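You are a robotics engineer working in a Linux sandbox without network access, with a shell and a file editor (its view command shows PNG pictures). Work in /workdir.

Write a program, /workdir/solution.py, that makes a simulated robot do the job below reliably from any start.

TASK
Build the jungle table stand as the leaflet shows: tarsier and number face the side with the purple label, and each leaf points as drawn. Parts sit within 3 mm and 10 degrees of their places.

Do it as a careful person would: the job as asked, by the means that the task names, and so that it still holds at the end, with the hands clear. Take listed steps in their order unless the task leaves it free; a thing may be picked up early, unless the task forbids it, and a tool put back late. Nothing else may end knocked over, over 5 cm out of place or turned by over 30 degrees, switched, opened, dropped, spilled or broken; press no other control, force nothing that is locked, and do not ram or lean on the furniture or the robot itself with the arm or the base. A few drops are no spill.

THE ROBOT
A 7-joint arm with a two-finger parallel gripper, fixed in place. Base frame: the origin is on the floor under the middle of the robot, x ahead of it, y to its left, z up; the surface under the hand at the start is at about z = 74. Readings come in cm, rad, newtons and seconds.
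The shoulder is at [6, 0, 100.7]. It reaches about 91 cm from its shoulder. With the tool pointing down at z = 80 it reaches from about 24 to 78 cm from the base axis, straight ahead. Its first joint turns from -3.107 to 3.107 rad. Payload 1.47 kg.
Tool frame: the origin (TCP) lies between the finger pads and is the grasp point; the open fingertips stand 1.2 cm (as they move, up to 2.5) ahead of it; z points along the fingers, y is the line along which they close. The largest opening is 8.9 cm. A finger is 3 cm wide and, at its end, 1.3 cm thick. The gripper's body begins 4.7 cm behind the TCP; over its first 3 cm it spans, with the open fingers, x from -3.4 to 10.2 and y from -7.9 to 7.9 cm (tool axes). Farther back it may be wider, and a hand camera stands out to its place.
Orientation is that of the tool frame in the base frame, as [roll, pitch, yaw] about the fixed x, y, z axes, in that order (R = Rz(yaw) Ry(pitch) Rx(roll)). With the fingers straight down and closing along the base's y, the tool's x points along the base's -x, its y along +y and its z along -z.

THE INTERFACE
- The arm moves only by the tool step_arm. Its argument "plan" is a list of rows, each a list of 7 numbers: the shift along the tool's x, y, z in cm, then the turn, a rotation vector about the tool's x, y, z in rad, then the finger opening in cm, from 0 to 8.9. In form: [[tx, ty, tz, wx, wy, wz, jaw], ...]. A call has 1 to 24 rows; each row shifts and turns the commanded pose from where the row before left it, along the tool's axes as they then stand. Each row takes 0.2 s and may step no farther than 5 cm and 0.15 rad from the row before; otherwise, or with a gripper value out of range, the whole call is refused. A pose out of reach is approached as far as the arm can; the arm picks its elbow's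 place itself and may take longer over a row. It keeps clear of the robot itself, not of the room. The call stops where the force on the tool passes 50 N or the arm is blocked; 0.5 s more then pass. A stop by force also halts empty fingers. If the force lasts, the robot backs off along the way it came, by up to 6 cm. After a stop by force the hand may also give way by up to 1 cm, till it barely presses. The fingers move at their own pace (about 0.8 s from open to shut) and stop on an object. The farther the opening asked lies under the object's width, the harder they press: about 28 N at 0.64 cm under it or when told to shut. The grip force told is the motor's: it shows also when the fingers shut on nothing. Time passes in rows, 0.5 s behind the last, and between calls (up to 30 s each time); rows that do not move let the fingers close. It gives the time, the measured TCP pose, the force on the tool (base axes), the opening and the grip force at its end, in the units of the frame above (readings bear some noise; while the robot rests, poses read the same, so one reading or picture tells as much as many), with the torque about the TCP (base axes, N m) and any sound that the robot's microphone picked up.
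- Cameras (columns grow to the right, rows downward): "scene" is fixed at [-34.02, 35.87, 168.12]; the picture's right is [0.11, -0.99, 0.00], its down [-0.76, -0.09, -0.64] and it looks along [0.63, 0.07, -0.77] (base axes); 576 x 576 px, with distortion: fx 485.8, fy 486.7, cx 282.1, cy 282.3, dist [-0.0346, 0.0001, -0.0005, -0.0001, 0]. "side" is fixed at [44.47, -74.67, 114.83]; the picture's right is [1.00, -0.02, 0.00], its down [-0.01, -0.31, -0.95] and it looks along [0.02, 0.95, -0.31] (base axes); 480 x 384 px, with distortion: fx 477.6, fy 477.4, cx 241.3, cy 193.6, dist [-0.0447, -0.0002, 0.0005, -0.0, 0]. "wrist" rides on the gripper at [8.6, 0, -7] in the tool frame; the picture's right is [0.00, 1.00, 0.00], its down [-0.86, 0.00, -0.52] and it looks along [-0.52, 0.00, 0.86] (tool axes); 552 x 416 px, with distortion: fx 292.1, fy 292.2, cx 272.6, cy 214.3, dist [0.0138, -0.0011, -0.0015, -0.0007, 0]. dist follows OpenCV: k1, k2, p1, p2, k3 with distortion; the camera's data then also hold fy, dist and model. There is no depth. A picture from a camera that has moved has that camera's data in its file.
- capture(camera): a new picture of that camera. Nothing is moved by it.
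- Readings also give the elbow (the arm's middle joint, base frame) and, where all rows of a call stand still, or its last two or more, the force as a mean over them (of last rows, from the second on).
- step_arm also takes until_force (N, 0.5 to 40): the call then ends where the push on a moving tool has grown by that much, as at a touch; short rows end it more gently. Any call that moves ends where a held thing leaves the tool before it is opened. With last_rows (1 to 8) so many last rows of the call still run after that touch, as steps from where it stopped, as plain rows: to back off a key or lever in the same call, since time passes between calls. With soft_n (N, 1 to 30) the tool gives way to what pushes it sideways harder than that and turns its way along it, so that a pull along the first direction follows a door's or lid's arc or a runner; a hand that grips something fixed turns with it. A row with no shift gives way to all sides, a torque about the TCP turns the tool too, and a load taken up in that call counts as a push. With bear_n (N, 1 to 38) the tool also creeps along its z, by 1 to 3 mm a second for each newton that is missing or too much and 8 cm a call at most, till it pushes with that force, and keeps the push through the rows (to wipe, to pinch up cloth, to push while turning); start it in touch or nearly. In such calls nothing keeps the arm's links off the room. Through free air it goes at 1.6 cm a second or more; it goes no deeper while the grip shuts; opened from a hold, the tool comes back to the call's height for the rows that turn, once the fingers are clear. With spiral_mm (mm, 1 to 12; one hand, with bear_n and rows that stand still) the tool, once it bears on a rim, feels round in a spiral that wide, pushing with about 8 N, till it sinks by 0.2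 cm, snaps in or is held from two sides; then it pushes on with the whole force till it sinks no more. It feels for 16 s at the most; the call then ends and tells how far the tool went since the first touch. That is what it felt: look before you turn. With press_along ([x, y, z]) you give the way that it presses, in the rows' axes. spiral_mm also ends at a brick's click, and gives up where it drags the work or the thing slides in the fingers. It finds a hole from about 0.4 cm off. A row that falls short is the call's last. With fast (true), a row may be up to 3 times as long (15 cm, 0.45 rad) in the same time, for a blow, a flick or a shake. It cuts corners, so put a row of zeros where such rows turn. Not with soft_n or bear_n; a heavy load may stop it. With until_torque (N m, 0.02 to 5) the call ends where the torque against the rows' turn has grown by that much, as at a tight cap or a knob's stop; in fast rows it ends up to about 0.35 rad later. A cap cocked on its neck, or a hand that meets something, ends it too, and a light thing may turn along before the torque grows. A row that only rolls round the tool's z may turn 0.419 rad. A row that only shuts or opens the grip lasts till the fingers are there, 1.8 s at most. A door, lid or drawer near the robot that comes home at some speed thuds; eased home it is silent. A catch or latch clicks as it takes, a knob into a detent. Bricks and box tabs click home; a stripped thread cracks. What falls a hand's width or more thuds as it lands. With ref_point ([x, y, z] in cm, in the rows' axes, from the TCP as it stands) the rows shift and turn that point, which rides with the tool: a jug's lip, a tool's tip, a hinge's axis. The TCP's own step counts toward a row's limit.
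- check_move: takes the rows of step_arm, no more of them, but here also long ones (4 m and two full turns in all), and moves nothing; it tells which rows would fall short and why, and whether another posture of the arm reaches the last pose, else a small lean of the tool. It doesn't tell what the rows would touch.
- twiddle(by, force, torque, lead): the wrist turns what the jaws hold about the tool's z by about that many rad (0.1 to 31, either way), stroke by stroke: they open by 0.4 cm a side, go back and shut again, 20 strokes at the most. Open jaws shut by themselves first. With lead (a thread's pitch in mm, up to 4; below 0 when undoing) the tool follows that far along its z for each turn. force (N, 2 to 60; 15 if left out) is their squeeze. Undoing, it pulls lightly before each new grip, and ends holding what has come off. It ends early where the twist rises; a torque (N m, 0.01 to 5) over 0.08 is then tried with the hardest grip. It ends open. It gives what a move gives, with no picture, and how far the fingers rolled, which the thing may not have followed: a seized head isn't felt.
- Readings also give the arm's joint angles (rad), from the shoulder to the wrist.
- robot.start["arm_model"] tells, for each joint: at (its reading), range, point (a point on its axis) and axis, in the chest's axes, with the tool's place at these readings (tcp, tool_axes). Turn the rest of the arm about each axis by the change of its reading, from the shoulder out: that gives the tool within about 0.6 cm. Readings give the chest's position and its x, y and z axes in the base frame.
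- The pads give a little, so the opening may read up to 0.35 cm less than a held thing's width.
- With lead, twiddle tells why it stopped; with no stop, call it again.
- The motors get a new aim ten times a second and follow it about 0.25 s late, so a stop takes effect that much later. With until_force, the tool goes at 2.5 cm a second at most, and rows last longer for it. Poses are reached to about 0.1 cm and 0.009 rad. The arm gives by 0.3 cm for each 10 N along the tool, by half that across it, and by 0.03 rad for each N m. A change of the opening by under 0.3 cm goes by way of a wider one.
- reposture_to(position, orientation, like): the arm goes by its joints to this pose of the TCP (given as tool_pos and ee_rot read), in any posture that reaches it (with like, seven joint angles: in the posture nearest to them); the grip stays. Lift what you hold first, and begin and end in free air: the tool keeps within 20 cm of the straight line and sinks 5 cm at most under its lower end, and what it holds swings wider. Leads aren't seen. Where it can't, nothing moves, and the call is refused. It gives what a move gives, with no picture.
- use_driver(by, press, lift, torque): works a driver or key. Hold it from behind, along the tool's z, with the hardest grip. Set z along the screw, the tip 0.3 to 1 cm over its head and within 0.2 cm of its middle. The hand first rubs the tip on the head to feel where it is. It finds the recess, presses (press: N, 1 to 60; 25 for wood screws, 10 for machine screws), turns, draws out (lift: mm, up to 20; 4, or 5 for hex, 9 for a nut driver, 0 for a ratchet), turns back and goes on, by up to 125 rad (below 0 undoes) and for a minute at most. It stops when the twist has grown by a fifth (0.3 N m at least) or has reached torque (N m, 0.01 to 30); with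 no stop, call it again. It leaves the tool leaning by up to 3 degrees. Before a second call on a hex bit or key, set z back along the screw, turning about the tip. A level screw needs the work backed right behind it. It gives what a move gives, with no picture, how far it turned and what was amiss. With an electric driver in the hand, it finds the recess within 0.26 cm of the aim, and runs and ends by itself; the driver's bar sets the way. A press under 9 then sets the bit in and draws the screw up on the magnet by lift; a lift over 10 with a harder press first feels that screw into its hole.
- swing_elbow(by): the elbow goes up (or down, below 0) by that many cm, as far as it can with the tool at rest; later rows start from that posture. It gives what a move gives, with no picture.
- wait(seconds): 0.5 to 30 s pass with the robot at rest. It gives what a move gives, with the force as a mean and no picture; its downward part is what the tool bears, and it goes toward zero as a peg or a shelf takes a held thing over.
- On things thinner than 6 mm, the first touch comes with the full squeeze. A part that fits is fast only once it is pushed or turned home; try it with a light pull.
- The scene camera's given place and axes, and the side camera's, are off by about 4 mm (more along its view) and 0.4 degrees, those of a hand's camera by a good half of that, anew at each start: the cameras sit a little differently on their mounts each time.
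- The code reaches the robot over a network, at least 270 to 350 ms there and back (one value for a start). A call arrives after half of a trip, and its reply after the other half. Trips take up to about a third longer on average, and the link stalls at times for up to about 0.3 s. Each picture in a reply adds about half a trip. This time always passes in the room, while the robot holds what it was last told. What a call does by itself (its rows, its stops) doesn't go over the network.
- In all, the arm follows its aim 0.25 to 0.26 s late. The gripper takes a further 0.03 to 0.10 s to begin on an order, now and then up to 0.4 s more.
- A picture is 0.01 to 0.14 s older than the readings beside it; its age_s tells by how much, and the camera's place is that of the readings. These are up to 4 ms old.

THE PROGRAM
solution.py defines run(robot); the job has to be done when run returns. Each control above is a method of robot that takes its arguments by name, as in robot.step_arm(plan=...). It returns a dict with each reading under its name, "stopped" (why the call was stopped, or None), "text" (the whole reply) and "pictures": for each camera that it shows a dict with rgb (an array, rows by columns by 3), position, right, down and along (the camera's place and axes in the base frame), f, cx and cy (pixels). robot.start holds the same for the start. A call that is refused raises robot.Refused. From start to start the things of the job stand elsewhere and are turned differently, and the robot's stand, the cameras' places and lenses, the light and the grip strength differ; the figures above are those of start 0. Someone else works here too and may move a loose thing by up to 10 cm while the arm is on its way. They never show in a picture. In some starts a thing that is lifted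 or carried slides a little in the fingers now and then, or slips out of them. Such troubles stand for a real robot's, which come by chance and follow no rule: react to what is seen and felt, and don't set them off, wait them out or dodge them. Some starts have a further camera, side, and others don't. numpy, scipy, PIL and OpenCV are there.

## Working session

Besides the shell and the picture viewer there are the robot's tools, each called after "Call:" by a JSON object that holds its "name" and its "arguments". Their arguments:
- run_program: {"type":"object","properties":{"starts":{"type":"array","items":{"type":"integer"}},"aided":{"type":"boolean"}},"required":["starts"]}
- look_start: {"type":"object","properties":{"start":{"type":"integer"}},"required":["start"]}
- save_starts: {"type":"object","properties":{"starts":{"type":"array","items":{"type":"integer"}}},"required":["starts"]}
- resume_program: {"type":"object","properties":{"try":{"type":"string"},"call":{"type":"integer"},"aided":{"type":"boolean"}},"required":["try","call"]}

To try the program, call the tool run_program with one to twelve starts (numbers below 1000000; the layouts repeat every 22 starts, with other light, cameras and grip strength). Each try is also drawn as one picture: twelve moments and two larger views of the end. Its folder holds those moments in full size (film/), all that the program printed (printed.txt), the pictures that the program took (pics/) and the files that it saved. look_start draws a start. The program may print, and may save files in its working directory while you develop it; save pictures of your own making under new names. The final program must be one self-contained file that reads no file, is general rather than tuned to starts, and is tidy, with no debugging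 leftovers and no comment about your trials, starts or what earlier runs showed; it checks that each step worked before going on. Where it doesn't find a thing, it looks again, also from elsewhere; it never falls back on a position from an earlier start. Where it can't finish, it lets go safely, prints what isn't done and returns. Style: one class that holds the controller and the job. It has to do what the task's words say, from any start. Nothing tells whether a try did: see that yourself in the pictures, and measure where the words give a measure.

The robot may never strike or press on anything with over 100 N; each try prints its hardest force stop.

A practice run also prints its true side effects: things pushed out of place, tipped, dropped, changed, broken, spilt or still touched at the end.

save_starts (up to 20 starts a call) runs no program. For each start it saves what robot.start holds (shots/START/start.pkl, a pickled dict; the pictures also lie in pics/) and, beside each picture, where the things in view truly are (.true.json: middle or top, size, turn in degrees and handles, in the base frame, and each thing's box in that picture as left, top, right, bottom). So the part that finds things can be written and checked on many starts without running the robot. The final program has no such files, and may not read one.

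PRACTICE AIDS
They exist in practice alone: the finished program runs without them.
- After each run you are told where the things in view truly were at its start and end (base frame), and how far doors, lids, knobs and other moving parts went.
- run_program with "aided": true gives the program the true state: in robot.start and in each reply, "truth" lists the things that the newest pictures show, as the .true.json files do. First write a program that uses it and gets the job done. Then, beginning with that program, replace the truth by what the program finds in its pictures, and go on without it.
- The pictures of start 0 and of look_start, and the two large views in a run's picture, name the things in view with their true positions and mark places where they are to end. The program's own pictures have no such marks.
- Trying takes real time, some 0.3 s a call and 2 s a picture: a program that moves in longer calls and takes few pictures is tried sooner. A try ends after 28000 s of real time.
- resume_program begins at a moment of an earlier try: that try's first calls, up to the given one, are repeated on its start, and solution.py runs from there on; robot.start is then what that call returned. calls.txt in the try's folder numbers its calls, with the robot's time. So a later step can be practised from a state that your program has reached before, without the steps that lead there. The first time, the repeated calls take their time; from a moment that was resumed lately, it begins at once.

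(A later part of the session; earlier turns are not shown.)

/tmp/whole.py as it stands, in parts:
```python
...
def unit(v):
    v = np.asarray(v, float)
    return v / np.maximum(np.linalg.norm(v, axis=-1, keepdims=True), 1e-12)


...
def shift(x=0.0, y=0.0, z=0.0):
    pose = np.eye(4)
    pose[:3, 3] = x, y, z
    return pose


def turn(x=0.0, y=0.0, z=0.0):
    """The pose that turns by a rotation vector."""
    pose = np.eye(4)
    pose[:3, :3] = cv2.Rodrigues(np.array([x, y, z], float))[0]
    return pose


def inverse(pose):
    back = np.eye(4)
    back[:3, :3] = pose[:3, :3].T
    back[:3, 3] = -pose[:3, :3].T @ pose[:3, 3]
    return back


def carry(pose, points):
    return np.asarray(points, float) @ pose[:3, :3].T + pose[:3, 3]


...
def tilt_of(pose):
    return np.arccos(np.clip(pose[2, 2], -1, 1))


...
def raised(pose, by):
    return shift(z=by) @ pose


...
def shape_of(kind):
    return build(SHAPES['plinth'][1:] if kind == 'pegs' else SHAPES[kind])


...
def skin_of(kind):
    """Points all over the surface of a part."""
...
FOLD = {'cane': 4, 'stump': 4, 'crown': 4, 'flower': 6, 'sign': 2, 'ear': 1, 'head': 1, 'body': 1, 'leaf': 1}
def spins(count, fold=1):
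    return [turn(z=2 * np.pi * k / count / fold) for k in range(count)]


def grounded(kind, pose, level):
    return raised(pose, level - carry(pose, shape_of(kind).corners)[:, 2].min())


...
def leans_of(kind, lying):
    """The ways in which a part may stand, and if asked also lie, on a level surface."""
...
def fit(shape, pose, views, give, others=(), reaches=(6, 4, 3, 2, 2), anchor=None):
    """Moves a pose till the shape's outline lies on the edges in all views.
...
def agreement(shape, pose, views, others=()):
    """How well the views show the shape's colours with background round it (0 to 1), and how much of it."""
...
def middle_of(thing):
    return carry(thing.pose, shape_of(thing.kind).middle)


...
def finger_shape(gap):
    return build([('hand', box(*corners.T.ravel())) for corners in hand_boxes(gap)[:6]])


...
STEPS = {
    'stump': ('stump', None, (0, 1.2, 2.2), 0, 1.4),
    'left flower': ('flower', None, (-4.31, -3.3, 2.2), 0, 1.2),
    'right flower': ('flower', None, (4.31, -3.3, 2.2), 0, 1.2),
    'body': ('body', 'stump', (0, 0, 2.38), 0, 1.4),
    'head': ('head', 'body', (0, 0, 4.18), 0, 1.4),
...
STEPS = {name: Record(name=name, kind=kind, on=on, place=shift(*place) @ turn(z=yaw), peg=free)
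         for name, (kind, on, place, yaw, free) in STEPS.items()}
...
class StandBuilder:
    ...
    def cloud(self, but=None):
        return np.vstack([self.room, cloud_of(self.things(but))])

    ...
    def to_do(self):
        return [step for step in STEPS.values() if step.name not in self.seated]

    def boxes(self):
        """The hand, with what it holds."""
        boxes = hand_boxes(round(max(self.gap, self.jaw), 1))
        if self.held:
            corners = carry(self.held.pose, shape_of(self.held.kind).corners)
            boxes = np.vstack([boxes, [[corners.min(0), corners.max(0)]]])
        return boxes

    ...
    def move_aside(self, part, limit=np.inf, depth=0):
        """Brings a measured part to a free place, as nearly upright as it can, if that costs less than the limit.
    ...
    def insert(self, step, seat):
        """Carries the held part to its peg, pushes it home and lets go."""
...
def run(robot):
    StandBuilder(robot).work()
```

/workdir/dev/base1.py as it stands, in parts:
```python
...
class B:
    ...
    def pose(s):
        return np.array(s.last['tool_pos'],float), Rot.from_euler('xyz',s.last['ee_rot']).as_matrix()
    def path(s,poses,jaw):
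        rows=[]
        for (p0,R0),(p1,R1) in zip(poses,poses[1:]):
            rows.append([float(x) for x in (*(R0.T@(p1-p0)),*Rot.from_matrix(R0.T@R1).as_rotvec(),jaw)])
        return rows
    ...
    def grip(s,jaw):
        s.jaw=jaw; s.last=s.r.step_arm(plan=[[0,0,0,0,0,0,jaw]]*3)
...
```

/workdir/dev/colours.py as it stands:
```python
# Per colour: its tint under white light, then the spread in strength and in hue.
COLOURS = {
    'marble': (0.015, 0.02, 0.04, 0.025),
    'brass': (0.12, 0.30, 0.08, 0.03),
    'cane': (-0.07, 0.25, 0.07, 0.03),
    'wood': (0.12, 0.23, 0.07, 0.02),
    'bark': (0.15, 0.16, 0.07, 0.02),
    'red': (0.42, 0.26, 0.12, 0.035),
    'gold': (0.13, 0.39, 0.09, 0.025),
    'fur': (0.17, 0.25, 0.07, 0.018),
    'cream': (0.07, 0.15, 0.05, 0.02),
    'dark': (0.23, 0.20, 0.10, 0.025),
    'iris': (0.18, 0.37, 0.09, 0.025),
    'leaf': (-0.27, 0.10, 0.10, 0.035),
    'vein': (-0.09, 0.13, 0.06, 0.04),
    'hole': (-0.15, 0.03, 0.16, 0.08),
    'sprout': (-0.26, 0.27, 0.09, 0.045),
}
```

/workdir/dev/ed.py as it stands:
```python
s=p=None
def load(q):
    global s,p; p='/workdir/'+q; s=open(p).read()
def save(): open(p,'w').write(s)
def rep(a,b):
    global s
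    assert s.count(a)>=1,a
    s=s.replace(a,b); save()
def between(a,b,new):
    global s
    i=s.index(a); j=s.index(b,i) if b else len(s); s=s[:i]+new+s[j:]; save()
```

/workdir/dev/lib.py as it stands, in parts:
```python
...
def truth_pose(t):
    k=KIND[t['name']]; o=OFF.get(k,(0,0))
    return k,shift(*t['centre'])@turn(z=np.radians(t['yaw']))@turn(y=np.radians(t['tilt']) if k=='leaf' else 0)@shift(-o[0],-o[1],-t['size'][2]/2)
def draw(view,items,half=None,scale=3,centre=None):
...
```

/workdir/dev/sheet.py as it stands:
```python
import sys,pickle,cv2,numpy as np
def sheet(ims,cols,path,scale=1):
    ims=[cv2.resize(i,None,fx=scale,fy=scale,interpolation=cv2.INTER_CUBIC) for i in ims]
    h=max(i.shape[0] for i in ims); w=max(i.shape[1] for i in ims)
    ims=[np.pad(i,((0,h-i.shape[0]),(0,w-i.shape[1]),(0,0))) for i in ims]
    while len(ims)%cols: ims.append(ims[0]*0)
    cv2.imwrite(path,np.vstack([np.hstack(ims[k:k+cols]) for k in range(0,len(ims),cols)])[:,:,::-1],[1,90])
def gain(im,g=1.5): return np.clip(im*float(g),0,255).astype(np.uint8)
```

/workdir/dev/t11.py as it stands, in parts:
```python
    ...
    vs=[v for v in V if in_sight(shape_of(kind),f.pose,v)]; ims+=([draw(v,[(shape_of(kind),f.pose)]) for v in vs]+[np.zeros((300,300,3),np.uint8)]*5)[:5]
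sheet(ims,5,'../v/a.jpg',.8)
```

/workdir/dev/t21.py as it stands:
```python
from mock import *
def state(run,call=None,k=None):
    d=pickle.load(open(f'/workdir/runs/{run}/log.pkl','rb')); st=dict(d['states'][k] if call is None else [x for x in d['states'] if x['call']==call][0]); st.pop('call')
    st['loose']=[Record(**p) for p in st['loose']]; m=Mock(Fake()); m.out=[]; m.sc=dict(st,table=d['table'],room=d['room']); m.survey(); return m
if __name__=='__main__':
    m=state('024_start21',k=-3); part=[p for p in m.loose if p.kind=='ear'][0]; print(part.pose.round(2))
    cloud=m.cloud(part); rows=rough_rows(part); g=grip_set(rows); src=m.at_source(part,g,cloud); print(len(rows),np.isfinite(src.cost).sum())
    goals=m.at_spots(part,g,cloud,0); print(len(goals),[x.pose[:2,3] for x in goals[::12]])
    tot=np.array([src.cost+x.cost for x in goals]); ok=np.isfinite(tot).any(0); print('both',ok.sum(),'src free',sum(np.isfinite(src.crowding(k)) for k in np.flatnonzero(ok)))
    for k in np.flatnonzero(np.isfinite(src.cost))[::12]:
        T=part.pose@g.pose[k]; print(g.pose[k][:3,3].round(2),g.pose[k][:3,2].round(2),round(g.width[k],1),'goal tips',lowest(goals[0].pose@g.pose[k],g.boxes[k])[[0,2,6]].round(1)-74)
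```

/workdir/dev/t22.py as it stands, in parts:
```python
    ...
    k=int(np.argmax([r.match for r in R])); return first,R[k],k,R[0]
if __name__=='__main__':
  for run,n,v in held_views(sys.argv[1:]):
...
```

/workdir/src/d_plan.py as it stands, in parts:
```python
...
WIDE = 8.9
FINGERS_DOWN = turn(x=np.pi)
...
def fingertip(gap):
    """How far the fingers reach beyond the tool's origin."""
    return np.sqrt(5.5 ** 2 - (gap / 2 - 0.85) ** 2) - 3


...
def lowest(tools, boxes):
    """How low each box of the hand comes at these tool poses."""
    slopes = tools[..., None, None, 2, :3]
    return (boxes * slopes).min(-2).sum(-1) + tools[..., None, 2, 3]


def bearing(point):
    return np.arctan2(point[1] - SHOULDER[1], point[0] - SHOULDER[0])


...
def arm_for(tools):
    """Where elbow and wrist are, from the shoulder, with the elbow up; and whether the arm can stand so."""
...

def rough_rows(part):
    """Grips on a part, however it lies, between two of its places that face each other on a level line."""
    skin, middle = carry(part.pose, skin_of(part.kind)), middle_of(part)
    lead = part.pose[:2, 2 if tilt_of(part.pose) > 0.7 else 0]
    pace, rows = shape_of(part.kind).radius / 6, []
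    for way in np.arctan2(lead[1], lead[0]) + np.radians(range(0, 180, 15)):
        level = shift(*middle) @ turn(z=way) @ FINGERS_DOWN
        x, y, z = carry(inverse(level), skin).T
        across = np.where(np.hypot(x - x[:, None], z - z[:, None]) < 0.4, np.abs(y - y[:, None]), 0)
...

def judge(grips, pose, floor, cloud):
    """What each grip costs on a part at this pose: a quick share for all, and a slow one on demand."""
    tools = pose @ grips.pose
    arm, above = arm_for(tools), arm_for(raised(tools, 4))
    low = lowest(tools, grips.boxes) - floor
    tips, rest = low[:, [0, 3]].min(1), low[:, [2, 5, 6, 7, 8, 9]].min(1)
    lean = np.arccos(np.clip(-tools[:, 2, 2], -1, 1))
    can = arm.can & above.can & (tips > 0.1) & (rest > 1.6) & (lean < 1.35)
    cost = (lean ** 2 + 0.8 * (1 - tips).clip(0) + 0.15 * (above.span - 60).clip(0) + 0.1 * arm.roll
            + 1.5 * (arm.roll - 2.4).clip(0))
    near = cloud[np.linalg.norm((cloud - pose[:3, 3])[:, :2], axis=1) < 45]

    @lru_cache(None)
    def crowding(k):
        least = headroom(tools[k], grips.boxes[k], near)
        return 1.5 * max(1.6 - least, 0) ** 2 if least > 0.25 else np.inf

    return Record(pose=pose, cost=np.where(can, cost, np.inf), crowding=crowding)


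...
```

```bash
cd /workdir && cp -r src /tmp/src_029 && cp -r src v/src_029 && python3 - <<'E'
import sys; sys.path.insert(0,'dev')
from ed import *
load('src/d_plan.py')
between('def rough_rows(part):','def judge(','''def pinches(skin, frame, pace):
    """The ways to pinch a set of points with the fingers turned as in a frame: their places, widths and costs.

    Both contacts must lie well inside the pads and face each other, and the way down must be free.
    """
    x, y, z = carry(inverse(frame), skin).T
    up, plane = frame[2, :3], np.c_[x, z]
    aside, tip = (grid.reshape(-1, 1) for grid in np.meshgrid(
        np.arange(x.min() - 1, x.max() + 1, pace), np.arange(z.min() + 0.5, z.min() + 6.5, min(pace, 0.4))))
    under = (np.abs(x - aside) < 1.8) & (z < tip + 0.2)
    some = under.any(1) & ((aside * up[0] + tip * up[2])[:, 0] - 1.55 * abs(up[0]) > skin[:, 2].min() - frame[2, 3] - 1)
    aside, tip, under = aside[some], tip[some], under[some]
    low, high = np.where(under, y, 9).min(1, keepdims=True), np.where(under, y, -9).max(1, keepdims=True)
    width, centre = (high - low)[:, 0], (high + low) / 2
    blocked = np.any([(np.abs(x - lift * up[0] - aside) < 1.8) & (z - lift * up[2] < tip + 0.2)
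                      & (np.abs(y - lift * up[1] - centre) > (high - low) / 2 + 0.3) for lift in (0.7, 1.5, 3, 5)], (0, 2))
    weights = under * np.exp(-np.abs(y - np.array([low, high])) / 0.07)
    weights /= weights.sum(2, keepdims=True)
    contacts = weights @ plane
    spreads = np.sqrt((weights @ (plane ** 2).sum(1) - (contacts ** 2).sum(2)).clip(0))
    inside = np.minimum(1.55 - np.abs(contacts[..., 0] - aside.T), tip.T - contacts[..., 1]).min(0).clip(0.01, 1.2)
    skew = (np.linalg.norm(contacts[0] - contacts[1], axis=1) - spreads.sum(0)).clip(0) / width.clip(0.1)
    cost = 0.5 + (0.8 + 0.16 * np.linalg.norm(contacts.mean(0), axis=1)) / inside + 6 * skew + 0.1 * width
    good = (inside > 0.3) & (skew < 0.3) & (width > 0.7) & (width < 7.5) & ~blocked
    return zip(np.c_[aside, centre, tip - fingertip(width.clip(max=WIDE))[:, None]][good], width[good], cost[good])


def rough_rows(part):
    """Grips on a part, however it lies, that close along a level line or a nearly level axis of the part."""
    skin, lead = carry(part.pose, skin_of(part.kind)), part.pose[:2, 2 if tilt_of(part.pose) > 0.7 else 0]
    lines = [(np.arctan2(lead[1], lead[0]) + way, 0) for way in np.radians(range(0, 180, 15))]
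    lines += [(np.arctan2(x, -y), np.arcsin(z)) for x, y, z in part.pose[:3, :3].T if 0.1 < abs(z) < 0.55]
    rows = []
    for (way, slope), pitch in product(lines, np.radians(range(-80, 81, 10))):
        frame = shift(*middle_of(part)) @ turn(z=way) @ FINGERS_DOWN @ turn(x=-slope) @ turn(y=pitch)
        for (place, width, cost), flip in product(pinches(skin, frame, shape_of(part.kind).radius / 6), spins(2)):
            rows.append((inverse(part.pose) @ frame @ shift(*place) @ flip, width, cost))
    return rows


''')
rep("(lean < 1.35)","(lean < 1.5)")
E
cat > dev/t37.py <<'E'
from mock import *
# check closing-line convention
for v in ([.6,.7,.3],[-.5,.8,-.33]):
    x,y,z=unit(v); f=turn(z=np.arctan2(x,-y))@FINGERS_DOWN@turn(x=-np.arcsin(z)); print(unit(v).round(2),f[:3,1].round(2),f[:3,2].round(2))
E
cd dev && python3 t37.py && OMP_NUM_THREADS=1 timeout 550 python3 t35.py body ear leaf 2>&1 | cut -c1-170
```

```text
[0.6 0.7 0.3] [0.6 0.7 0.3] [ 0.2  0.2 -0.9]
[-0.5  0.8 -0.3] [-0.5  0.8 -0.3] [ 0.2 -0.3 -0.9]
body tilt 104 down [-0.9  0.3  0.2] c5.2 own 2.6 w4.4 L30>63 t11 tip [-0.8 -0.2  3.2] yaws 12 rows 5370 2.3s
body tilt 104 down [0.9 0.3 0.2] c5.1 own 2.7 w4.4 L60>35 t11 tip [ 0.1 -0.3  2.3] yaws 12 rows 5164 2.2s
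body tilt 82 down [-0.  -1.  -0.1] c3.9 own 2.3 w4.0 L70>12 t0 tip [-0.   0.2  1.4] yaws 12 rows 8642 2.3s
body tilt 122 down [-0.8 -0.2  0.5] NONE rows 7824
body tilt 122 down [ 0.8 -0.2  0.5] NONE rows 7696
body tilt 126 down [-0.  -0.8  0.6] NONE rows 7356
body tilt 92 down [-0.6 -0.8  0. ] c3.8 own 2.1 w4.6 L60>32 t0 tip [-0.  -0.5  1.8] yaws 12 rows 8046 2.2s
body tilt 92 down [ 0.6 -0.8  0. ] c3.8 own 2.2 w4.6 L60>32 t0 tip [ 0.  -0.5  1.8] yaws 12 rows 8000 2.2s
body tilt 143 down [0.  0.6 0.8] NONE rows 11354
body tilt 180 down [-0. -0.  1.] c1.8 own 1.8 w4.3 L0>0 t180 tip [-0.  -0.7  4.1] yaws 12 rows 12348 2.5s
ear tilt 90 down [-0. -1. -0.] NONE rows 12726
ear tilt 90 down [-0.  1. -0.] NONE rows 11368
ear tilt 99 down [ 1.  -0.   0.2] c5.0 own 2.1 w1.3 L60>28 t11 tip [-0.6 -0.   0.7] yaws 12 rows 10472 1.1s
ear tilt 99 down [-1.  -0.   0.2] c5.2 own 2.3 w1.3 L60>28 t11 tip [ 0.6 -0.   0.7] yaws 12 rows 10230 1.0s
ear tilt 130 down [ 0.8 -0.   0.6] NONE rows 7334
ear tilt 130 down [-0.8 -0.   0.6] NONE rows 7146
leaf tilt 170 down [-0.2 -0.   1. ] NONE rows 1160
leaf tilt 90 down [-0.1  1.   0. ] NONE rows 972
leaf tilt 90 down [-0.1 -1.  -0. ] NONE rows 948
leaf tilt 90 down [-1.  -0.1  0. ] c3.2 own 1.8 w3.7 L31>49 t11 tip [3.  0.  1.3] yaws 12 rows 4340 1.4s
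```

```bash
cd /workdir && python3 - <<'E'
import sys; sys.path.insert(0,'dev')
from ed import *
load('src/d_plan.py')
between("    weights = under * np.exp(","    skew = (","""    short = np.where(under, np.abs(y - np.array([low, high])), 9)
    inside = (np.minimum(1.55 - np.abs(x - aside), tip - z) - 7 * short).max(2).min(0).clip(0.01, 1.2)
    weights = np.exp(-short / 0.07)
    weights /= weights.sum(2, keepdims=True)
    contacts = weights @ plane
    spreads = np.sqrt((weights @ (plane ** 2).sum(1) - (contacts ** 2).sum(2)).clip(0))
""")
rep("(inside > 0.3)","(inside > 0.25)")
E
cat > dev/t38.py <<'E'
"""uprighting with the real move_aside in the mock"""
from t21 import *
m0=lambda: state('029_start135',call=130)
def study(kind,lean,at):
    m=m0(); rng=np.random.default_rng(1); m.loose=[p for p in m.loose if np.linalg.norm(p.pose[:2,3]-at)>14]
    if not any(s.kind==kind for s in m.to_do()): m.seated=()
    out=[]
    pose=shift(*at,74)@turn(z=rng.uniform(0,6.3))@grounded(kind,lean,0)
    for k in range(4):
        part=Record(kind=kind,pose=pose,score=.9,views=[]); m.loose.append(part); got=[]
        m.pick=lambda part,grip: got.append(grip); m.set_down=lambda pose: Record(); m.failed=[]
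        t=time.process_time()
        try: m.move_aside(part)
        except Exception as e: out.append(str(e)[-30:]); break
        g=got[0]; m.loose.pop(); L=lambda p:f'{180-np.degrees(tilt_of(p@g.pose)):.0f}'
        out.append(f'c{g.cost:.1f} w{g.width:.1f} L{L(pose)}>{L(g.goal)} t{np.degrees(tilt_of(g.goal)):.0f} ({time.process_time()-t:.0f}s)')
        pose=g.goal
        if tilt_of(pose)<(1.2 if kind=='leaf' else .7): break
    return ' | '.join(out)
for kind in sys.argv[1:] or FOLD:
    done=[]
    for lean in leans_of(kind,True):
        t=round(np.degrees(tilt_of(lean)))
        if tilt_of(lean)>.7 and t not in done and (kind!='head' or t>95):
            done.append(t); print(kind,f'tilt {t} down {-lean[2,:3]}',study(kind,lean,np.array([54,-12.])),flush=True)
E
cd dev && OMP_NUM_THREADS=1 timeout 570 python3 t38.py ear leaf body 2>&1 | cut -c1-200
```

```text
ear tilt 90 down [-0. -1. -0.] c11.5 w2.3 L0>0 t90 (34s) | c6.4 w2.1 L20>59 t11 (30s)
ear tilt 99 down [ 1.  -0.   0.2] c10.0 w1.2 L0>9 t90 (34s) | c5.0 w1.3 L60>19 t11 (25s)
ear tilt 130 down [ 0.8 -0.   0.6] c10.7 w1.2 L30>10 t90 (29s) | c4.9 w1.3 L50>29 t11 (25s)
leaf tilt 170 down [-0.2 -0.   1. ] c11.4 w3.7 L30>76 t63 (12s)
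leaf tilt 90 down [-0.1  1.   0. ] c19.8 w1.2 L0>27 t63 (6s)
body tilt 104 down [-0.9  0.3  0.2] c5.0 w4.4 L30>63 t11 (25s)
body tilt 82 down [-0.  -1.  -0.1] c8.6 w4.2 L8>8 t82 (23s) | c3.9 w4.0 L20>51 t11 (21s)
body tilt 122 down [-0.8 -0.2  0.5] c9.3 w6.1 L0>32 t90 (29s) | c4.0 w6.1 L30>49 t11 (23s)
body tilt 126 down [-0.  -0.8  0.6] c10.2 w4.0 L20>16 t90 (28s) | c4.0 w4.0 L30>49 t11 (21s)
body tilt 92 down [-0.6 -0.8  0. ] c5.7 w1.3 L20>60 t11 (31s)
body tilt 143 down [0.  0.6 0.8] c8.4 w4.3 L30>23 t90 (38s) | c3.4 w4.3 L40>39 t11 (26s)
```

```bash
cd /workdir/dev && cat > t39.py <<'E'
import sys; sys.argv=['x','none']
from t21 import *
import cProfile,pstats
m=state('029_start135',call=130); at=np.array([54,-12.]); m.loose=[p for p in m.loose if np.linalg.norm(p.pose[:2,3]-at)>14]
kind='ear'; lean=leans_of(kind,True)[1]
part=Record(kind=kind,pose=shift(*at,74)@turn(z=3.2)@grounded(kind,lean,0),score=.9,views=[]); m.loose.append(part)
m.pick=lambda part,grip: print(grip.cost); m.set_down=lambda pose: Record()
cProfile.run('m.move_aside(part)','/tmp/p'); pstats.Stats('/tmp/p').sort_stats('cumtime').print_stats(16)
E
OMP_NUM_THREADS=1 python3 t39.py | cut -c1-130 | tail -22
```

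```text
   Ordered by: cumulative time
   List reduced from 215 to 16 due to restriction <16>

   ncalls  tottime  percall  cumtime  percall filename:lineno(function)
        1    0.000    0.000   37.483   37.483 {built-in method builtins.exec}
        1    0.003    0.003   37.483   37.483 <string>:1(<module>)
        1    0.017    0.017   37.480   37.480 /tmp/whole.py:1642(move_aside)
        3    0.054    0.018   31.603   10.534 /tmp/whole.py:1531(at_stages)
      251    1.120    0.004   28.052    0.112 /tmp/whole.py:1094(judge)
        4    0.172    0.043   22.407    5.602 /tmp/whole.py:1511(at_spots)
    64266   16.397    0.000   16.397    0.000 {method 'reduce' of 'numpy.ufunc' objects}
      962    3.094    0.003   14.104    0.015 /tmp/whole.py:902(arm_for)
      251    1.860    0.007   12.625    0.050 /tmp/whole.py:878(lowest)
     6684    0.020    0.000    9.889    0.001 {method 'min' of 'numpy.ndarray' objects}
    11778    1.589    0.000    4.831    0.000 /tmp/whole.py:23(unit)
        2    0.641    0.320    3.229    1.614 /tmp/whole.py:1081(rough_rows)
    10457    0.039    0.000    2.999    0.000 {method 'sum' of 'numpy.ndarray' objects}
```

```bash
cd /workdir && python3 - <<'E'
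import sys; sys.path.insert(0,'dev')
from ed import *
load('src/d_plan.py')
between("    slopes = tools[..., None, None, 2, :3]","def bearing","""    slopes = tools[..., None, 2, :3]
    return np.minimum(boxes[..., 0, :] * slopes, boxes[..., 1, :] * slopes) @ np.ones(3) + tools[..., None, 2, 3]


""")
between("    tools = pose @ grips.pose\n    arm, above","    near = cloud[","""    tools = pose @ grips.pose
    low, lean = lowest(tools, grips.boxes) - floor, np.arccos(np.clip(-tools[:, 2, 2], -1, 1))
    tips, rest = np.minimum(low[:, 0], low[:, 3]), low[:, [2, 5, 6, 7, 8, 9]].min(1)
    cost = np.where((tips > 0.1) & (rest > 1.6) & (lean < 1.5), lean ** 2 + 0.8 * (1 - tips).clip(0), np.inf)
    free = np.isfinite(cost)
    arm, above = arm_for(tools[free]), arm_for(raised(tools[free], 4))
    strain = 0.15 * (above.span - 60).clip(0) + 0.1 * arm.roll + 1.5 * (arm.roll - 2.4).clip(0)
    cost[free] += np.where(arm.can & above.can, strain, np.inf)
""")
rep("    return Record(pose=pose, cost=np.where(can, cost, np.inf), crowding=crowding)","    return Record(pose=pose, cost=cost, crowding=crowding)")
rep("""    some = under.any(1) & ((aside * up[0] + tip * up[2])[:, 0] - 1.55 * abs(up[0]) > skin[:, 2].min() - frame[2, 3] - 1)
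""","""    height = frame[2, 3] + (aside * up[0] + tip * up[2])[:, 0] - 1.55 * abs(up[0])
    some = under.any(1) & (height > skin[:, 2].min())
""")
E
cd dev; OMP_NUM_THREADS=1 python3 t39.py | cut -c1-130 | tail -22 | head -14
```

```text
   Ordered by: cumulative time
   List reduced from 217 to 16 due to restriction <16>

   ncalls  tottime  percall  cumtime  percall filename:lineno(function)
        1    0.000    0.000    9.260    9.260 {built-in method builtins.exec}
        1    0.001    0.001    9.260    9.260 <string>:1(<module>)
        1    0.006    0.006    9.259    9.259 /tmp/whole.py:1643(move_aside)
        3    0.020    0.007    5.445    1.815 /tmp/whole.py:1532(at_stages)
      250    0.372    0.001    3.119    0.012 /tmp/whole.py:1095(judge)
        4    0.064    0.016    2.372    0.593 /tmp/whole.py:1512(at_spots)
      104    0.047    0.000    2.151    0.021 /tmp/whole.py:1127(best_grip)
      229    0.003    0.000    2.030    0.009 /tmp/whole.py:1107(crowding)
      229    0.006    0.000    2.027    0.009 /tmp/whole.py:984(headroom)
      958    0.356    0.000    1.945    0.002 /tmp/whole.py:902(arm_for)
```

```bash
cd /workdir/dev && cat > t36.py <<'E'
from lib import *
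np.set_printoptions(precision=2, suppress=True, linewidth=170)
for f in sorted(glob.glob('/workdir/runs/029_start*/log.pkl')):
    d=pickle.load(open(f,'rb'))
    for l in d['log']:
        if l.get('step') and 'ear' in l['step'] and l['truth']:
            T=l['truth']; T=T['things'] if isinstance(T,dict) else T
            prior,post=l['tool']@l['held'][1],l['tool']@l['held2']
            ears=[t for t in T if 'ear' in t['name']]; heads=[t for t in T if 'head' in t['name']]
            if not ears or not heads: print('no truth'); continue
            mid=shape_of('ear').middle
            e=min(ears,key=lambda t:np.linalg.norm(t['centre']-carry(prior,mid)))
            R=l['tool'][:3,:3]
            seat=truth_pose(heads[0])[1]@STEPS[l['step']].place
            print(f[-11:-8],l['n'],l['step'][:1],'prior',(carry(prior,mid)-e['centre'])@R,'post',(carry(post,mid)-e['centre'])@R,'tilt',e['tilt'],f"{np.degrees(tilt_of(post)):.0f}",'seat',(l['seat']-seat)[:3,3]@R,'left',round(l.get('left',-1),2), f'lean {180-np.degrees(tilt_of(l["tool"])):.0f}')
E
OMP_NUM_THREADS=1 python3 t36.py
```

```text
133 85 l prior [-0.02  0.12 -0.13] post [ 0.12  0.07 -0.11] tilt 1 0 seat [-0.05  0.25 -0.04] left 1.11 lean 10
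133 86 l prior [ 0.12 -0.01 -0.19] post [ 0.12 -0.02 -0.19] tilt 1 0 seat [-0.04  0.24 -0.04] left 1.1 lean 10
133 87 l prior [ 0.15  0.08 -0.17] post [ 0.15  0.1  -0.17] tilt 1 0 seat [ 0.01  0.27 -0.03] left 0.23 lean 10
133 94 r prior [0.02 0.02 0.01] post [-0.04  0.02  0.  ] tilt 1 0 seat [-0.01  0.22 -0.02] left 0.07 lean 0
142 77 l prior [-0.04  0.07  0.08] post [ 0.11  0.07 -0.05] tilt 1 1 seat [ 0.02  0.24 -0.03] left 0.12 lean 0
142 84 r prior [ 0.03  0.08 -0.09] post [ 0.11  0.08 -0.09] tilt 0 0 seat [-0.    0.22 -0.02] left 0.16 lean 0
145 65 l prior [ 0.05 -0.07  0.06] post [ 0.02 -0.07  0.06] tilt 1 0 seat [ 0.03 -0.23 -0.03] left 0.05 lean 0
145 72 r prior [-0.04 -0.07  0.02] post [-0.08 -0.07  0.  ] tilt 1 0 seat [ 0.02 -0.23 -0.03] left 0.03 lean 10
148 65 l prior [-0.16 -0.08  0.05] post [-0.19 -0.08  0.05] tilt 0 0 seat [-0.1  -0.15 -0.03] left 0.01 lean 0
148 76 r prior [-0.07  0.03 -0.01] post [-0.01  0.03 -0.02] tilt 1 0 seat [-0.1   0.2  -0.03] left 0.87 lean 0
148 77 r prior [-0.08  0.04 -0.08] post [-0.08  0.04 -0.08] tilt 1 0 seat [-0.01  0.17 -0.03] left 0.06 lean 1
149 68 l prior [-0.07 -0.06  0.08] post [-0.04 -0.08  0.03] tilt 1 2 seat [-0.05  0.13 -0.02] left 0.1 lean 0
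149 90 r prior [-0.16  0.01 -0.01] post [-0.37  0.02  0.22] tilt 0 9 seat [-0.07  0.18 -0.03] left -0.19 lean 10
152 101 l prior [-0.04 -0.04  0.06] post [-0.04 -0.04  0.06] tilt 1 0 seat [ 0.   -0.13 -0.02] left 0.0 lean 0
152 136 r prior [-0.    0.07  0.06] post [-0.05  0.07  0.06] tilt 1 0 seat [-0.07  0.11 -0.01] left 0.04 lean 0
160 66 l prior [-0.02  0.    0.03] post [-0.04  0.    0.03] tilt 1 0 seat [-0.03 -0.15 -0.02] left 0.02 lean 0
160 77 r prior [0.08 0.03 0.06] post [0.01 0.05 0.05] tilt 1 1 seat [ 0.01 -0.13 -0.02] left 0.21 lean 1
```

```bash
cd /workdir/dev && cat t22.py; cat > t40.py <<'E'
from lib import *
np.set_printoptions(precision=2, suppress=True, linewidth=170)
def view_of(l):
    rgb=cv2.imdecode(l['jpg'],1).astype(np.float32)/np.float32(l['white'])
    return Record(rgb=rgb,pose=l['pose'],tool=l['tool'],hand=[(finger_shape(round(l['gap'],1)),l['tool'])],likeness=None,focal=l['focal'],centre=l['centre'],lens=l['lens'])
def cases(kinds,runs='029*'):
  for f in sorted(glob.glob(f'/workdir/runs/{runs}/log.pkl')):
    d=pickle.load(open(f,'rb'))
    for l in d['log']:
        if l['held'] and l['held'][0] in kinds and l.get('tag'): yield f[-11:-8],l
if __name__=='__main__':
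  ims=[]
  for s,l in cases(['ear']):
    T=l['truth']; T=T['things'] if isinstance(T,dict) else T
    v=view_of(l); prior=l['tool']@l['held'][1]; mid=shape_of('ear').middle; R=l['tool'][:3,:3]
    ears=[t for t in T if 'ear' in t['name']]
    e=min(ears,key=lambda t:np.linalg.norm(t['centre']-carry(prior,mid)))
    r=fit(shape_of('ear'),prior,[v],[0.12,0.12,0.02,0.01,0.01,0.02],reaches=(4,3,2,2))
    print(s,l['n'],f"{l['tag']:7}",'prior',(carry(prior,mid)-e['centre'])@R,'post',(carry(r.pose,mid)-e['centre'])@R,f'm{r.match:.2f} seen {r.seen:.0f} tilt',e['tilt'],'doubt',r.doubt[:2],f'in {agreement(shape_of("ear"),prior,[v]).inside:.2f}')
    if s in ('133','149','152') and len(ims)<24:
        im=draw(v,[(shape_of('ear'),prior)],half=50,scale=2.4); cv2.putText(im,f"{s} {l['n']} {l['tag']}",(3,14),0,.5,(255,255,0)); ims.append(im)
  while len(ims)%6: ims.append(ims[0]*0)
  cv2.imwrite('../v/a.jpg',np.vstack([np.hstack(ims[i:i+6]) for i in range(0,len(ims),6)])[...,::-1])
E
OMP_NUM_THREADS=1 python3 t40.py
```

```text
from show import *
np.set_printoptions(precision=2,suppress=True,linewidth=170)
def d6(a,b):
    d=inverse(a)@b; return f'{d[:3,3]} {np.degrees(rotation_of(d)).round(0)}'
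def held_views(runs):
    for run in runs:
        V,d=loadlog(run)
        for n,v in V.items():
            if v.l['held'] and v.l['held'][0]!='plinth': yield run,n,v
def old(shape,pose,view):
    r=fit(shape,pose,[view],[0.12,0.12,0.02,0.01,0.01,0.02],reaches=(4,3,2,2))
    s=fit(shape,pose,[view],[0.3,0.3,0.4,0.06,0.06,0.06],reaches=(12,8,6,4,3,2))
    return s if s.match>r.match+0.12 else r
def new(kind,pose,view):
    shape=shape_of(kind); tool=view.tool
    first=fit(shape,pose,[view],[0.12,0.12,0.02,0.01,0.01,0.02],reaches=(4,3,2,2))
    pad=carry(tool,[0,0,1.8])
    starts=[pose]+[shift(*tool[:3,k]*s)@pose for k in (0,2) for s in (-.4,.4)]+[nudge(pose,np.r_[0,0,0,tool[:3,1]*a],pad) for a in (-.25,-.12,.12,.25)]
    starts+=[pose@turn(z=a) for a in (-.26,-.13,.13,.26)]
    R=[fit(shape,p,[view],[0.25,0.25,0.25,0.05,0.05,0.05],reaches=(6,4,3,2,2)) for p in starts]
    k=int(np.argmax([r.match for r in R])); return first,R[k],k,R[0]
if __name__=='__main__':
  for run,n,v in held_views(sys.argv[1:]):
    kind,h=v.l['held']; pose=v.tool@h; t=time.process_time()
    f,b,k,z=new(kind,pose,v); o=old(shape_of(kind),pose,v)
    if b.match>f.match+.05 or f.match<.35: print(run[4:],n,kind,f'first {f.match:.2f} old {o.match:.2f} zero {z.match:.2f} best {b.match:.2f} k{k}',d6(f.pose,b.pose),f'seen {f.seen:.0f}>{b.seen:.0f} t{time.process_time()-t:.1f}')
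133 83 lifted  prior [-0.03  0.02  0.04] post [-0.01  0.02  0.03] m0.53 seen 12 tilt 1 doubt [0.02 0.06] in 0.84
133 84 high    prior [-0.03  0.07 -0.15] post [ 0.11  0.03 -0.13] m0.76 seen 13 tilt 1 doubt [0.02 0.05] in 0.65
133 85 hover   prior [-0.02  0.12 -0.13] post [ 0.12  0.07 -0.11] m0.70 seen 13 tilt 1 doubt [0.02 0.04] in 0.63
133 92 lifted  prior [ 0.15  0.02 -0.01] post [ 0.08  0.02 -0.01] m0.71 seen 12 tilt 0 doubt [0.11 0.06] in 0.49
133 93 high    prior [0.03 0.07 0.01] post [-0.05  0.07  0.01] m0.45 seen 12 tilt 1 doubt [0.03 0.12] in 0.61
133 94 hover   prior [0.02 0.02 0.01] post [-0.04  0.02  0.  ] m0.56 seen 12 tilt 1 doubt [0.03 0.12] in 0.58
142 75 lifted  prior [-0.12  0.11  0.05] post [-0.09  0.11  0.04] m0.73 seen 13 tilt 0 doubt [0.03 0.03] in 0.93
142 76 high    prior [-0.08  0.03  0.1 ] post [-0.02  0.03  0.1 ] m0.59 seen 13 tilt 1 doubt [0.03 0.02] in 0.52
142 77 hover   prior [-0.04  0.07  0.08] post [0.02 0.07 0.08] m0.59 seen 13 tilt 1 doubt [0.03 0.02] in 0.63
142 82 lifted  prior [-0.04  0.1   0.12] post [-0.07  0.1   0.11] m0.77 seen 12 tilt 1 doubt [0.11 0.06] in 0.42
142 83 high    prior [ 0.02  0.09 -0.12] post [ 0.1   0.09 -0.12] m0.47 seen 12 tilt 0 doubt [0.11 0.06] in 0.55
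142 84 hover   prior [ 0.03  0.08 -0.09] post [ 0.11  0.08 -0.09] m0.54 seen 12 tilt 0 doubt [0.11 0.06] in 0.45
145 63 lifted  prior [0.05 0.07 0.04] post [0.02 0.08 0.04] m0.92 seen 12 tilt 0 doubt [0.11 0.05] in 0.95
145 64 high    prior [ 0.   -0.04  0.05] post [-0.03 -0.04  0.05] m0.69 seen 12 tilt 1 doubt [0.03 0.04] in 0.73
145 65 hover   prior [ 0.05 -0.07  0.06] post [ 0.02 -0.07  0.06] m0.46 seen 12 tilt 1 doubt [0.05 0.07] in 0.75
145 70 lifted  prior [0.06 0.02 0.04] post [0.03 0.02 0.02] m0.72 seen 12 tilt 0 doubt [0.03 0.12] in 0.91
145 71 high    prior [ 0.01 -0.    0.03] post [-0.01  0.    0.01] m0.71 seen 12 tilt 1 doubt [0.04 0.06] in 0.88
145 72 hover   prior [-0.04 -0.07  0.02] post [-0.08 -0.07  0.  ] m0.53 seen 12 tilt 1 doubt [0.06 0.1 ] in 0.89
148 63 lifted  prior [-0.03  0.   -0.03] post [-0.04  0.03 -0.03] m0.79 seen 13 tilt 0 doubt [0.03 0.03] in 0.63
148 64 high    prior [-0.08 -0.04  0.01] post [-0.09 -0.02  0.  ] m0.68 seen 13 tilt 1 doubt [0.03 0.02] in 0.42
148 65 hover   prior [-0.16 -0.08  0.05] post [-0.19 -0.08  0.05] m0.32 seen 12 tilt 0 doubt [0.08 0.05] in 0.45
148 74 lifted  prior [-0.06 -0.    0.03] post [-0.   -0.    0.03] m0.57 seen 12 tilt 0 doubt [0.09 0.09] in 0.39
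148 75 high    prior [-0.05  0.01 -0.03] post [-0.01  0.01 -0.03] m0.41 seen 12 tilt 1 doubt [0.11 0.05] in 0.35
148 76 hover   prior [-0.07  0.03 -0.01] post [-0.01  0.03 -0.02] m0.51 seen 12 tilt 1 doubt [0.11 0.05] in 0.42
149 66 lifted  prior [-0.08 -0.06 -0.02] post [-0.1  -0.08 -0.03] m0.91 seen 12 tilt 1 doubt [0.02 0.03] in 0.89
149 67 high    prior [-0.02 -0.04  0.02] post [-0.03 -0.06  0.02] m0.70 seen 13 tilt 1 doubt [0.02 0.03] in 0.84
149 68 hover   prior [-0.07 -0.06  0.08] post [-0.07 -0.08  0.07] m0.71 seen 12 tilt 1 doubt [0.02 0.03] in 0.87
149 79 lifted  prior [-0.14 -0.03 -0.  ] post [-0.09 -0.03 -0.  ] m0.73 seen 12 tilt 1 doubt [0.07 0.1 ] in 0.39
149 88 lifted  prior [-0.19 -0.03 -0.01] post [-0.12 -0.03 -0.01] m0.51 seen 13 tilt 1 doubt [0.03 0.03] in 0.66
149 89 high    prior [-0.13  0.02  0.02] post [-0.08  0.01  0.03] m0.53 seen 14 tilt 0 doubt [0.02 0.04] in 0.83
149 90 hover   prior [-0.16  0.01 -0.01] post [-0.07  0.01  0.  ] m0.40 seen 13 tilt 0 doubt [0.02 0.04] in 0.83
152 71 lifted  prior [-0.11  0.04  0.09] post [-0.04  0.04  0.09] m0.73 seen 12 tilt 0 doubt [0.12 0.03] in 0.37
152 72 high    prior [-0.05 -0.05  0.02] post [ 0.01 -0.05  0.02] m0.56 seen 12 tilt 1 doubt [0.09 0.08] in 0.27
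152 73 hover   prior [-0.04 -0.02  0.02] post [ 0.03 -0.02  0.03] m0.20 seen 12 tilt 1 doubt [0.09 0.09] in 0.30
152 78 lifted  prior [-0.1  -0.03  0.1 ] post [-0.1  -0.04  0.1 ] m0.61 seen 12 tilt 1 doubt [0.03 0.06] in 0.65
152 79 high    prior [-0.06 -0.07 -0.1 ] post [ 0.06 -0.07 -0.1 ] m0.58 seen 10 tilt 1 doubt [0.09 0.08] in 0.25
152 80 hover   prior [-0.06 -0.04 -0.07] post [ 0.02 -0.04 -0.07] m0.15 seen 10 tilt 1 doubt [0.09 0.09] in 0.29
152 85 lifted  prior [-0.12 -0.01  0.04] post [-0.07 -0.02  0.03] m0.59 seen 14 tilt 1 doubt [0.02 0.02] in 0.86
152 86 high    prior [-0.12 -0.07 -0.19] post [-0.04 -0.08 -0.19] m0.27 seen 14 tilt 1 doubt [0.03 0.03] in 0.50
152 87 hover   prior [-0.06  0.01 -0.24] post [-0.01 -0.04 -0.24] m0.13 seen 14 tilt 1 doubt [0.04 0.04] in 0.53
152 92 lifted  prior [-0.1  -0.1   0.08] post [-0.08 -0.09  0.07] m0.53 seen 12 tilt 0 doubt [0.04 0.12] in 0.70
152 93 high    prior [-0.02 -0.04 -0.42] post [ 0.02 -0.04 -0.42] m0.17 seen 12 tilt 1 doubt [0.09 0.09] in 0.20
152 94 hover   prior [-0.06 -0.03 -0.51] post [-0.02 -0.03 -0.51] m0.16 seen 12 tilt 1 doubt [0.09 0.09] in 0.23
152 99 lifted  prior [-0.08 -0.04  0.03] post [-0.06 -0.07  0.02] m0.53 seen 14 tilt 0 doubt [0.02 0.03] in 0.90
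152 100 high    prior [-0.02 -0.05  0.01] post [ 0.01 -0.07  0.01] m0.62 seen 14 tilt 1 doubt [0.02 0.02] in 0.64
152 101 hover   prior [-0.04 -0.04  0.06] post [-0.   -0.05  0.06] m0.24 seen 14 tilt 1 doubt [0.03 0.03] in 0.65
152 134 lifted  prior [ 0.01 -0.05  0.04] post [-0.04 -0.05  0.03] m0.60 seen 12 tilt 0 doubt [0.12 0.03] in 0.54
152 135 high    prior [-0.1   0.07  0.08] post [-0.15  0.07  0.08] m0.23 seen 12 tilt 1 doubt [0.09 0.09] in 0.42
152 136 hover   prior [-0.    0.07  0.06] post [-0.05  0.07  0.06] m0.59 seen 12 tilt 1 doubt [0.09 0.08] in 0.50
160 64 lifted  prior [ 0.01 -0.03  0.03] post [-0.01 -0.02  0.03] m0.84 seen 12 tilt 0 doubt [0.02 0.12] in 0.71
160 65 high    prior [0.   0.06 0.1 ] post [-0.01  0.06  0.09] m0.53 seen 12 tilt 1 doubt [0.1  0.07] in 0.46
160 66 hover   prior [-0.02  0.    0.03] post [-0.04  0.    0.03] m0.27 seen 12 tilt 1 doubt [0.1  0.07] in 0.51
160 75 lifted  prior [ 0.08 -0.03  0.05] post [ 0.   -0.02  0.04] m0.57 seen 12 tilt 0 doubt [0.03 0.03] in 0.91
160 76 high    prior [0.02 0.04 0.08] post [-0.07  0.05  0.07] m0.69 seen 12 tilt 1 doubt [0.03 0.03] in 0.61
160 77 hover   prior [0.08 0.03 0.06] post [0.01 0.05 0.05] m0.61 seen 12 tilt 1 doubt [0.04 0.03] in 0.68
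```

View /workdir/v/a.jpg

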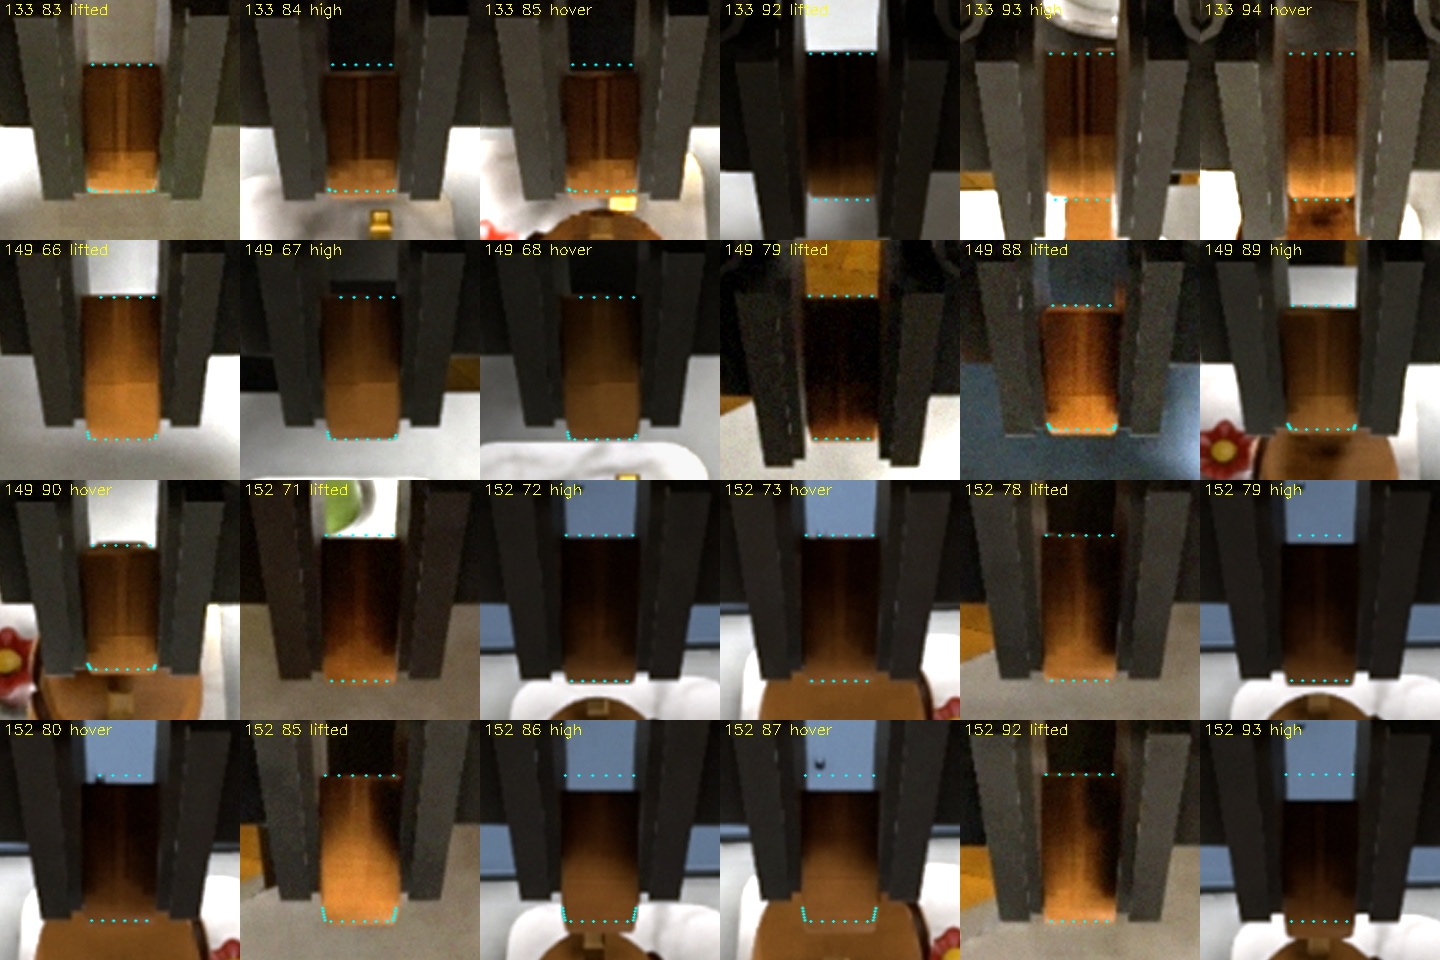

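```bash
cd /workdir/dev && cat > t41.py <<'E'
from t40 import *
opts={'A':[0.12,0.12,0.02,.01,.01,.02],'B':[0.04,0.04,0.2,.01,.01,.02],'C':[0.07,0.07,0.15,.01,.01,.02],'D':[0.12,0.12,0.2,.01,.01,.02],'E':[0.015,0.015,0.3,.004,.004,.02]}
res={}
for s,l in cases(list(FOLD)):
    kind=l['held'][0]
    if l['tag']!='hover': continue
    T=l['truth']; T=T['things'] if isinstance(T,dict) else T
    v=view_of(l); prior=l['tool']@l['held'][1]; sh=shape_of(kind); mid=sh.middle; R=l['tool'][:3,:3]
    T=[t for t in T if KIND.get(t['name'])==kind]
    if not T: continue
    e=min(T,key=lambda t:np.linalg.norm(t['centre']-carry(prior,mid)))
    if np.linalg.norm(e['centre']-carry(prior,mid))>1.5: continue
    err=lambda p:(carry(p,mid)-e['centre'])@prior[:3,:3]
    row=[err(prior),err(l['tool']@l.get('held2',l['held'][1]))]+[err(fit(sh,prior,[v],g,reaches=(8,6,4,3,2,2) if k!='A' else (4,3,2,2)).pose) for k,g in opts.items()]
    res.setdefault(kind,[]).append((np.array(row),prior[:3,:3].T@R,e['tilt'],s,l['n']))
print('kind n | x rms: prior used',*opts,'| y | z')
for kind,rows in res.items():
    E=np.array([r[0] for r in rows]); off=np.median(E[:,2],0) if kind in ('body','head','leaf') else np.r_[0,0,np.median(E[:,0,2])]
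    E=np.array([(r[0]-off)@r[1] for r in rows])
    print(kind,len(rows),*(np.sqrt((E[...,k]**2).mean(0)) for k in range(3)),off)
    for r,e in zip(rows,E):
        if abs(e[0,2])>.16 or np.abs(e[1,:2]).max()>.17: print('    ',r[3],r[4],'tilt',r[2],'x',e[:,0],'z',e[:,2])
E
OMP_NUM_THREADS=1 python3 t41.py
```

```text
kind n | x rms: prior used A B C D E | y | z
stump 8 [0.07 0.05 0.08 0.05 0.04 0.04 0.07] [0.07 0.08 0.08 0.08 0.08 0.08 0.07] [0.22 0.04 0.22 0.05 0.05 0.06 0.06] [0.   0.   0.03]
     135 29 tilt 0 x [-0.13 -0.07 -0.16 -0.08 -0.04 -0.05 -0.11] z [-0.62 -0.01 -0.62  0.   -0.05 -0.04  0.06]
body 7 [0.08 0.06 0.06 0.06 0.06 0.06 0.07] [0.06 0.04 0.04 0.04 0.04 0.04 0.04] [0.04 0.03 0.03 0.04 0.03 0.02 0.07] [-0.03  0.06  0.07]
head 7 [0.05 0.07 0.07 0.07 0.07 0.08 0.06] [0.05 0.04 0.04 0.04 0.04 0.04 0.04] [0.05 0.04 0.04 0.05 0.05 0.05 0.05] [ 0.02 -0.12  0.06]
ear 18 [0.07 0.11 0.07 0.06 0.06 0.08 0.07] [0.06 0.05 0.06 0.06 0.05 0.05 0.06] [0.15 0.16 0.15 0.15 0.14 0.16 0.15] [ 0.    0.   -0.02]
     148 65 tilt 0 x [-0.16 -0.19 -0.19 -0.16 -0.15 -0.12 -0.16] z [ 0.03  0.02  0.02 -0.01 -0.01 -0.04 -0.01]
     149 90 tilt 0 x [-0.15 -0.37 -0.07 -0.14 -0.11 -0.02 -0.14] z [-0.04  0.19 -0.02 -0.06 -0.05 -0.12 -0.12]
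     152 87 tilt 1 x [-0.06 -0.06 -0.01 -0.04  0.03  0.06 -0.06] z [-0.26 -0.26 -0.26  0.04 -0.03 -0.08  0.07]
     152 94 tilt 1 x [-0.06 -0.06 -0.02 -0.05 -0.05 -0.04 -0.06] z [-0.54 -0.54 -0.54 -0.48 -0.49 -0.5  -0.48]
cane 35 [0.08 0.05 0.06 0.07 0.05 0.05 0.08] [0.05 0.05 0.05 0.05 0.05 0.05 0.05] [0.09 0.08 0.09 0.07 0.06 0.07 0.08] [0.   0.   0.02]
     152 142 tilt 1 x [-0.14  0.09  0.09 -0.09  0.    0.03 -0.14] z [-0.17 -0.16 -0.16  0.2   0.04  0.01  0.26]
     160 89 tilt 1 x [-0.04  0.14  0.14 -0.04  0.01  0.01 -0.04] z [-0.31 -0.31 -0.31  0.02 -0.05 -0.05 -0.  ]
     160 124 tilt 0 x [0.08 0.03 0.21 0.07 0.08 0.07 0.07] z [-0.27  0.02 -0.26 -0.03 -0.05 -0.04 -0.04]
leaf 21 [0.07 0.05 0.06 0.04 0.04 0.05 0.05] [0.13 0.05 0.13 0.12 0.12 0.12 0.12] [0.05 0.04 0.04 0.03 0.04 0.04 0.04] [-0.01  0.01 -0.01]
     145 127 tilt 2 x [-0.07 -0.17 -0.17 -0.09 -0.08 -0.06 -0.1 ] z [ 0.02  0.09  0.09  0.02  0.01 -0.    0.03]
sign 7 [0.08 0.05 0.05 0.08 0.07 0.07 0.08] [0.07 0.06 0.06 0.06 0.06 0.06 0.06] [0.06 0.07 0.07 0.1  0.09 0.1  0.1 ] [0.   0.   0.02]
     148 139 tilt 1 x [0.04 0.09 0.09 0.1  0.11 0.11 0.06] z [-0.16 -0.16 -0.16 -0.18 -0.19 -0.19 -0.13]
crown 7 [0.06 0.06 0.06 0.05 0.05 0.05 0.05] [0.03 0.04 0.04 0.04 0.04 0.04 0.04] [0.05 0.05 0.05 0.07 0.07 0.08 0.06] [ 0.    0.   -0.03]
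```

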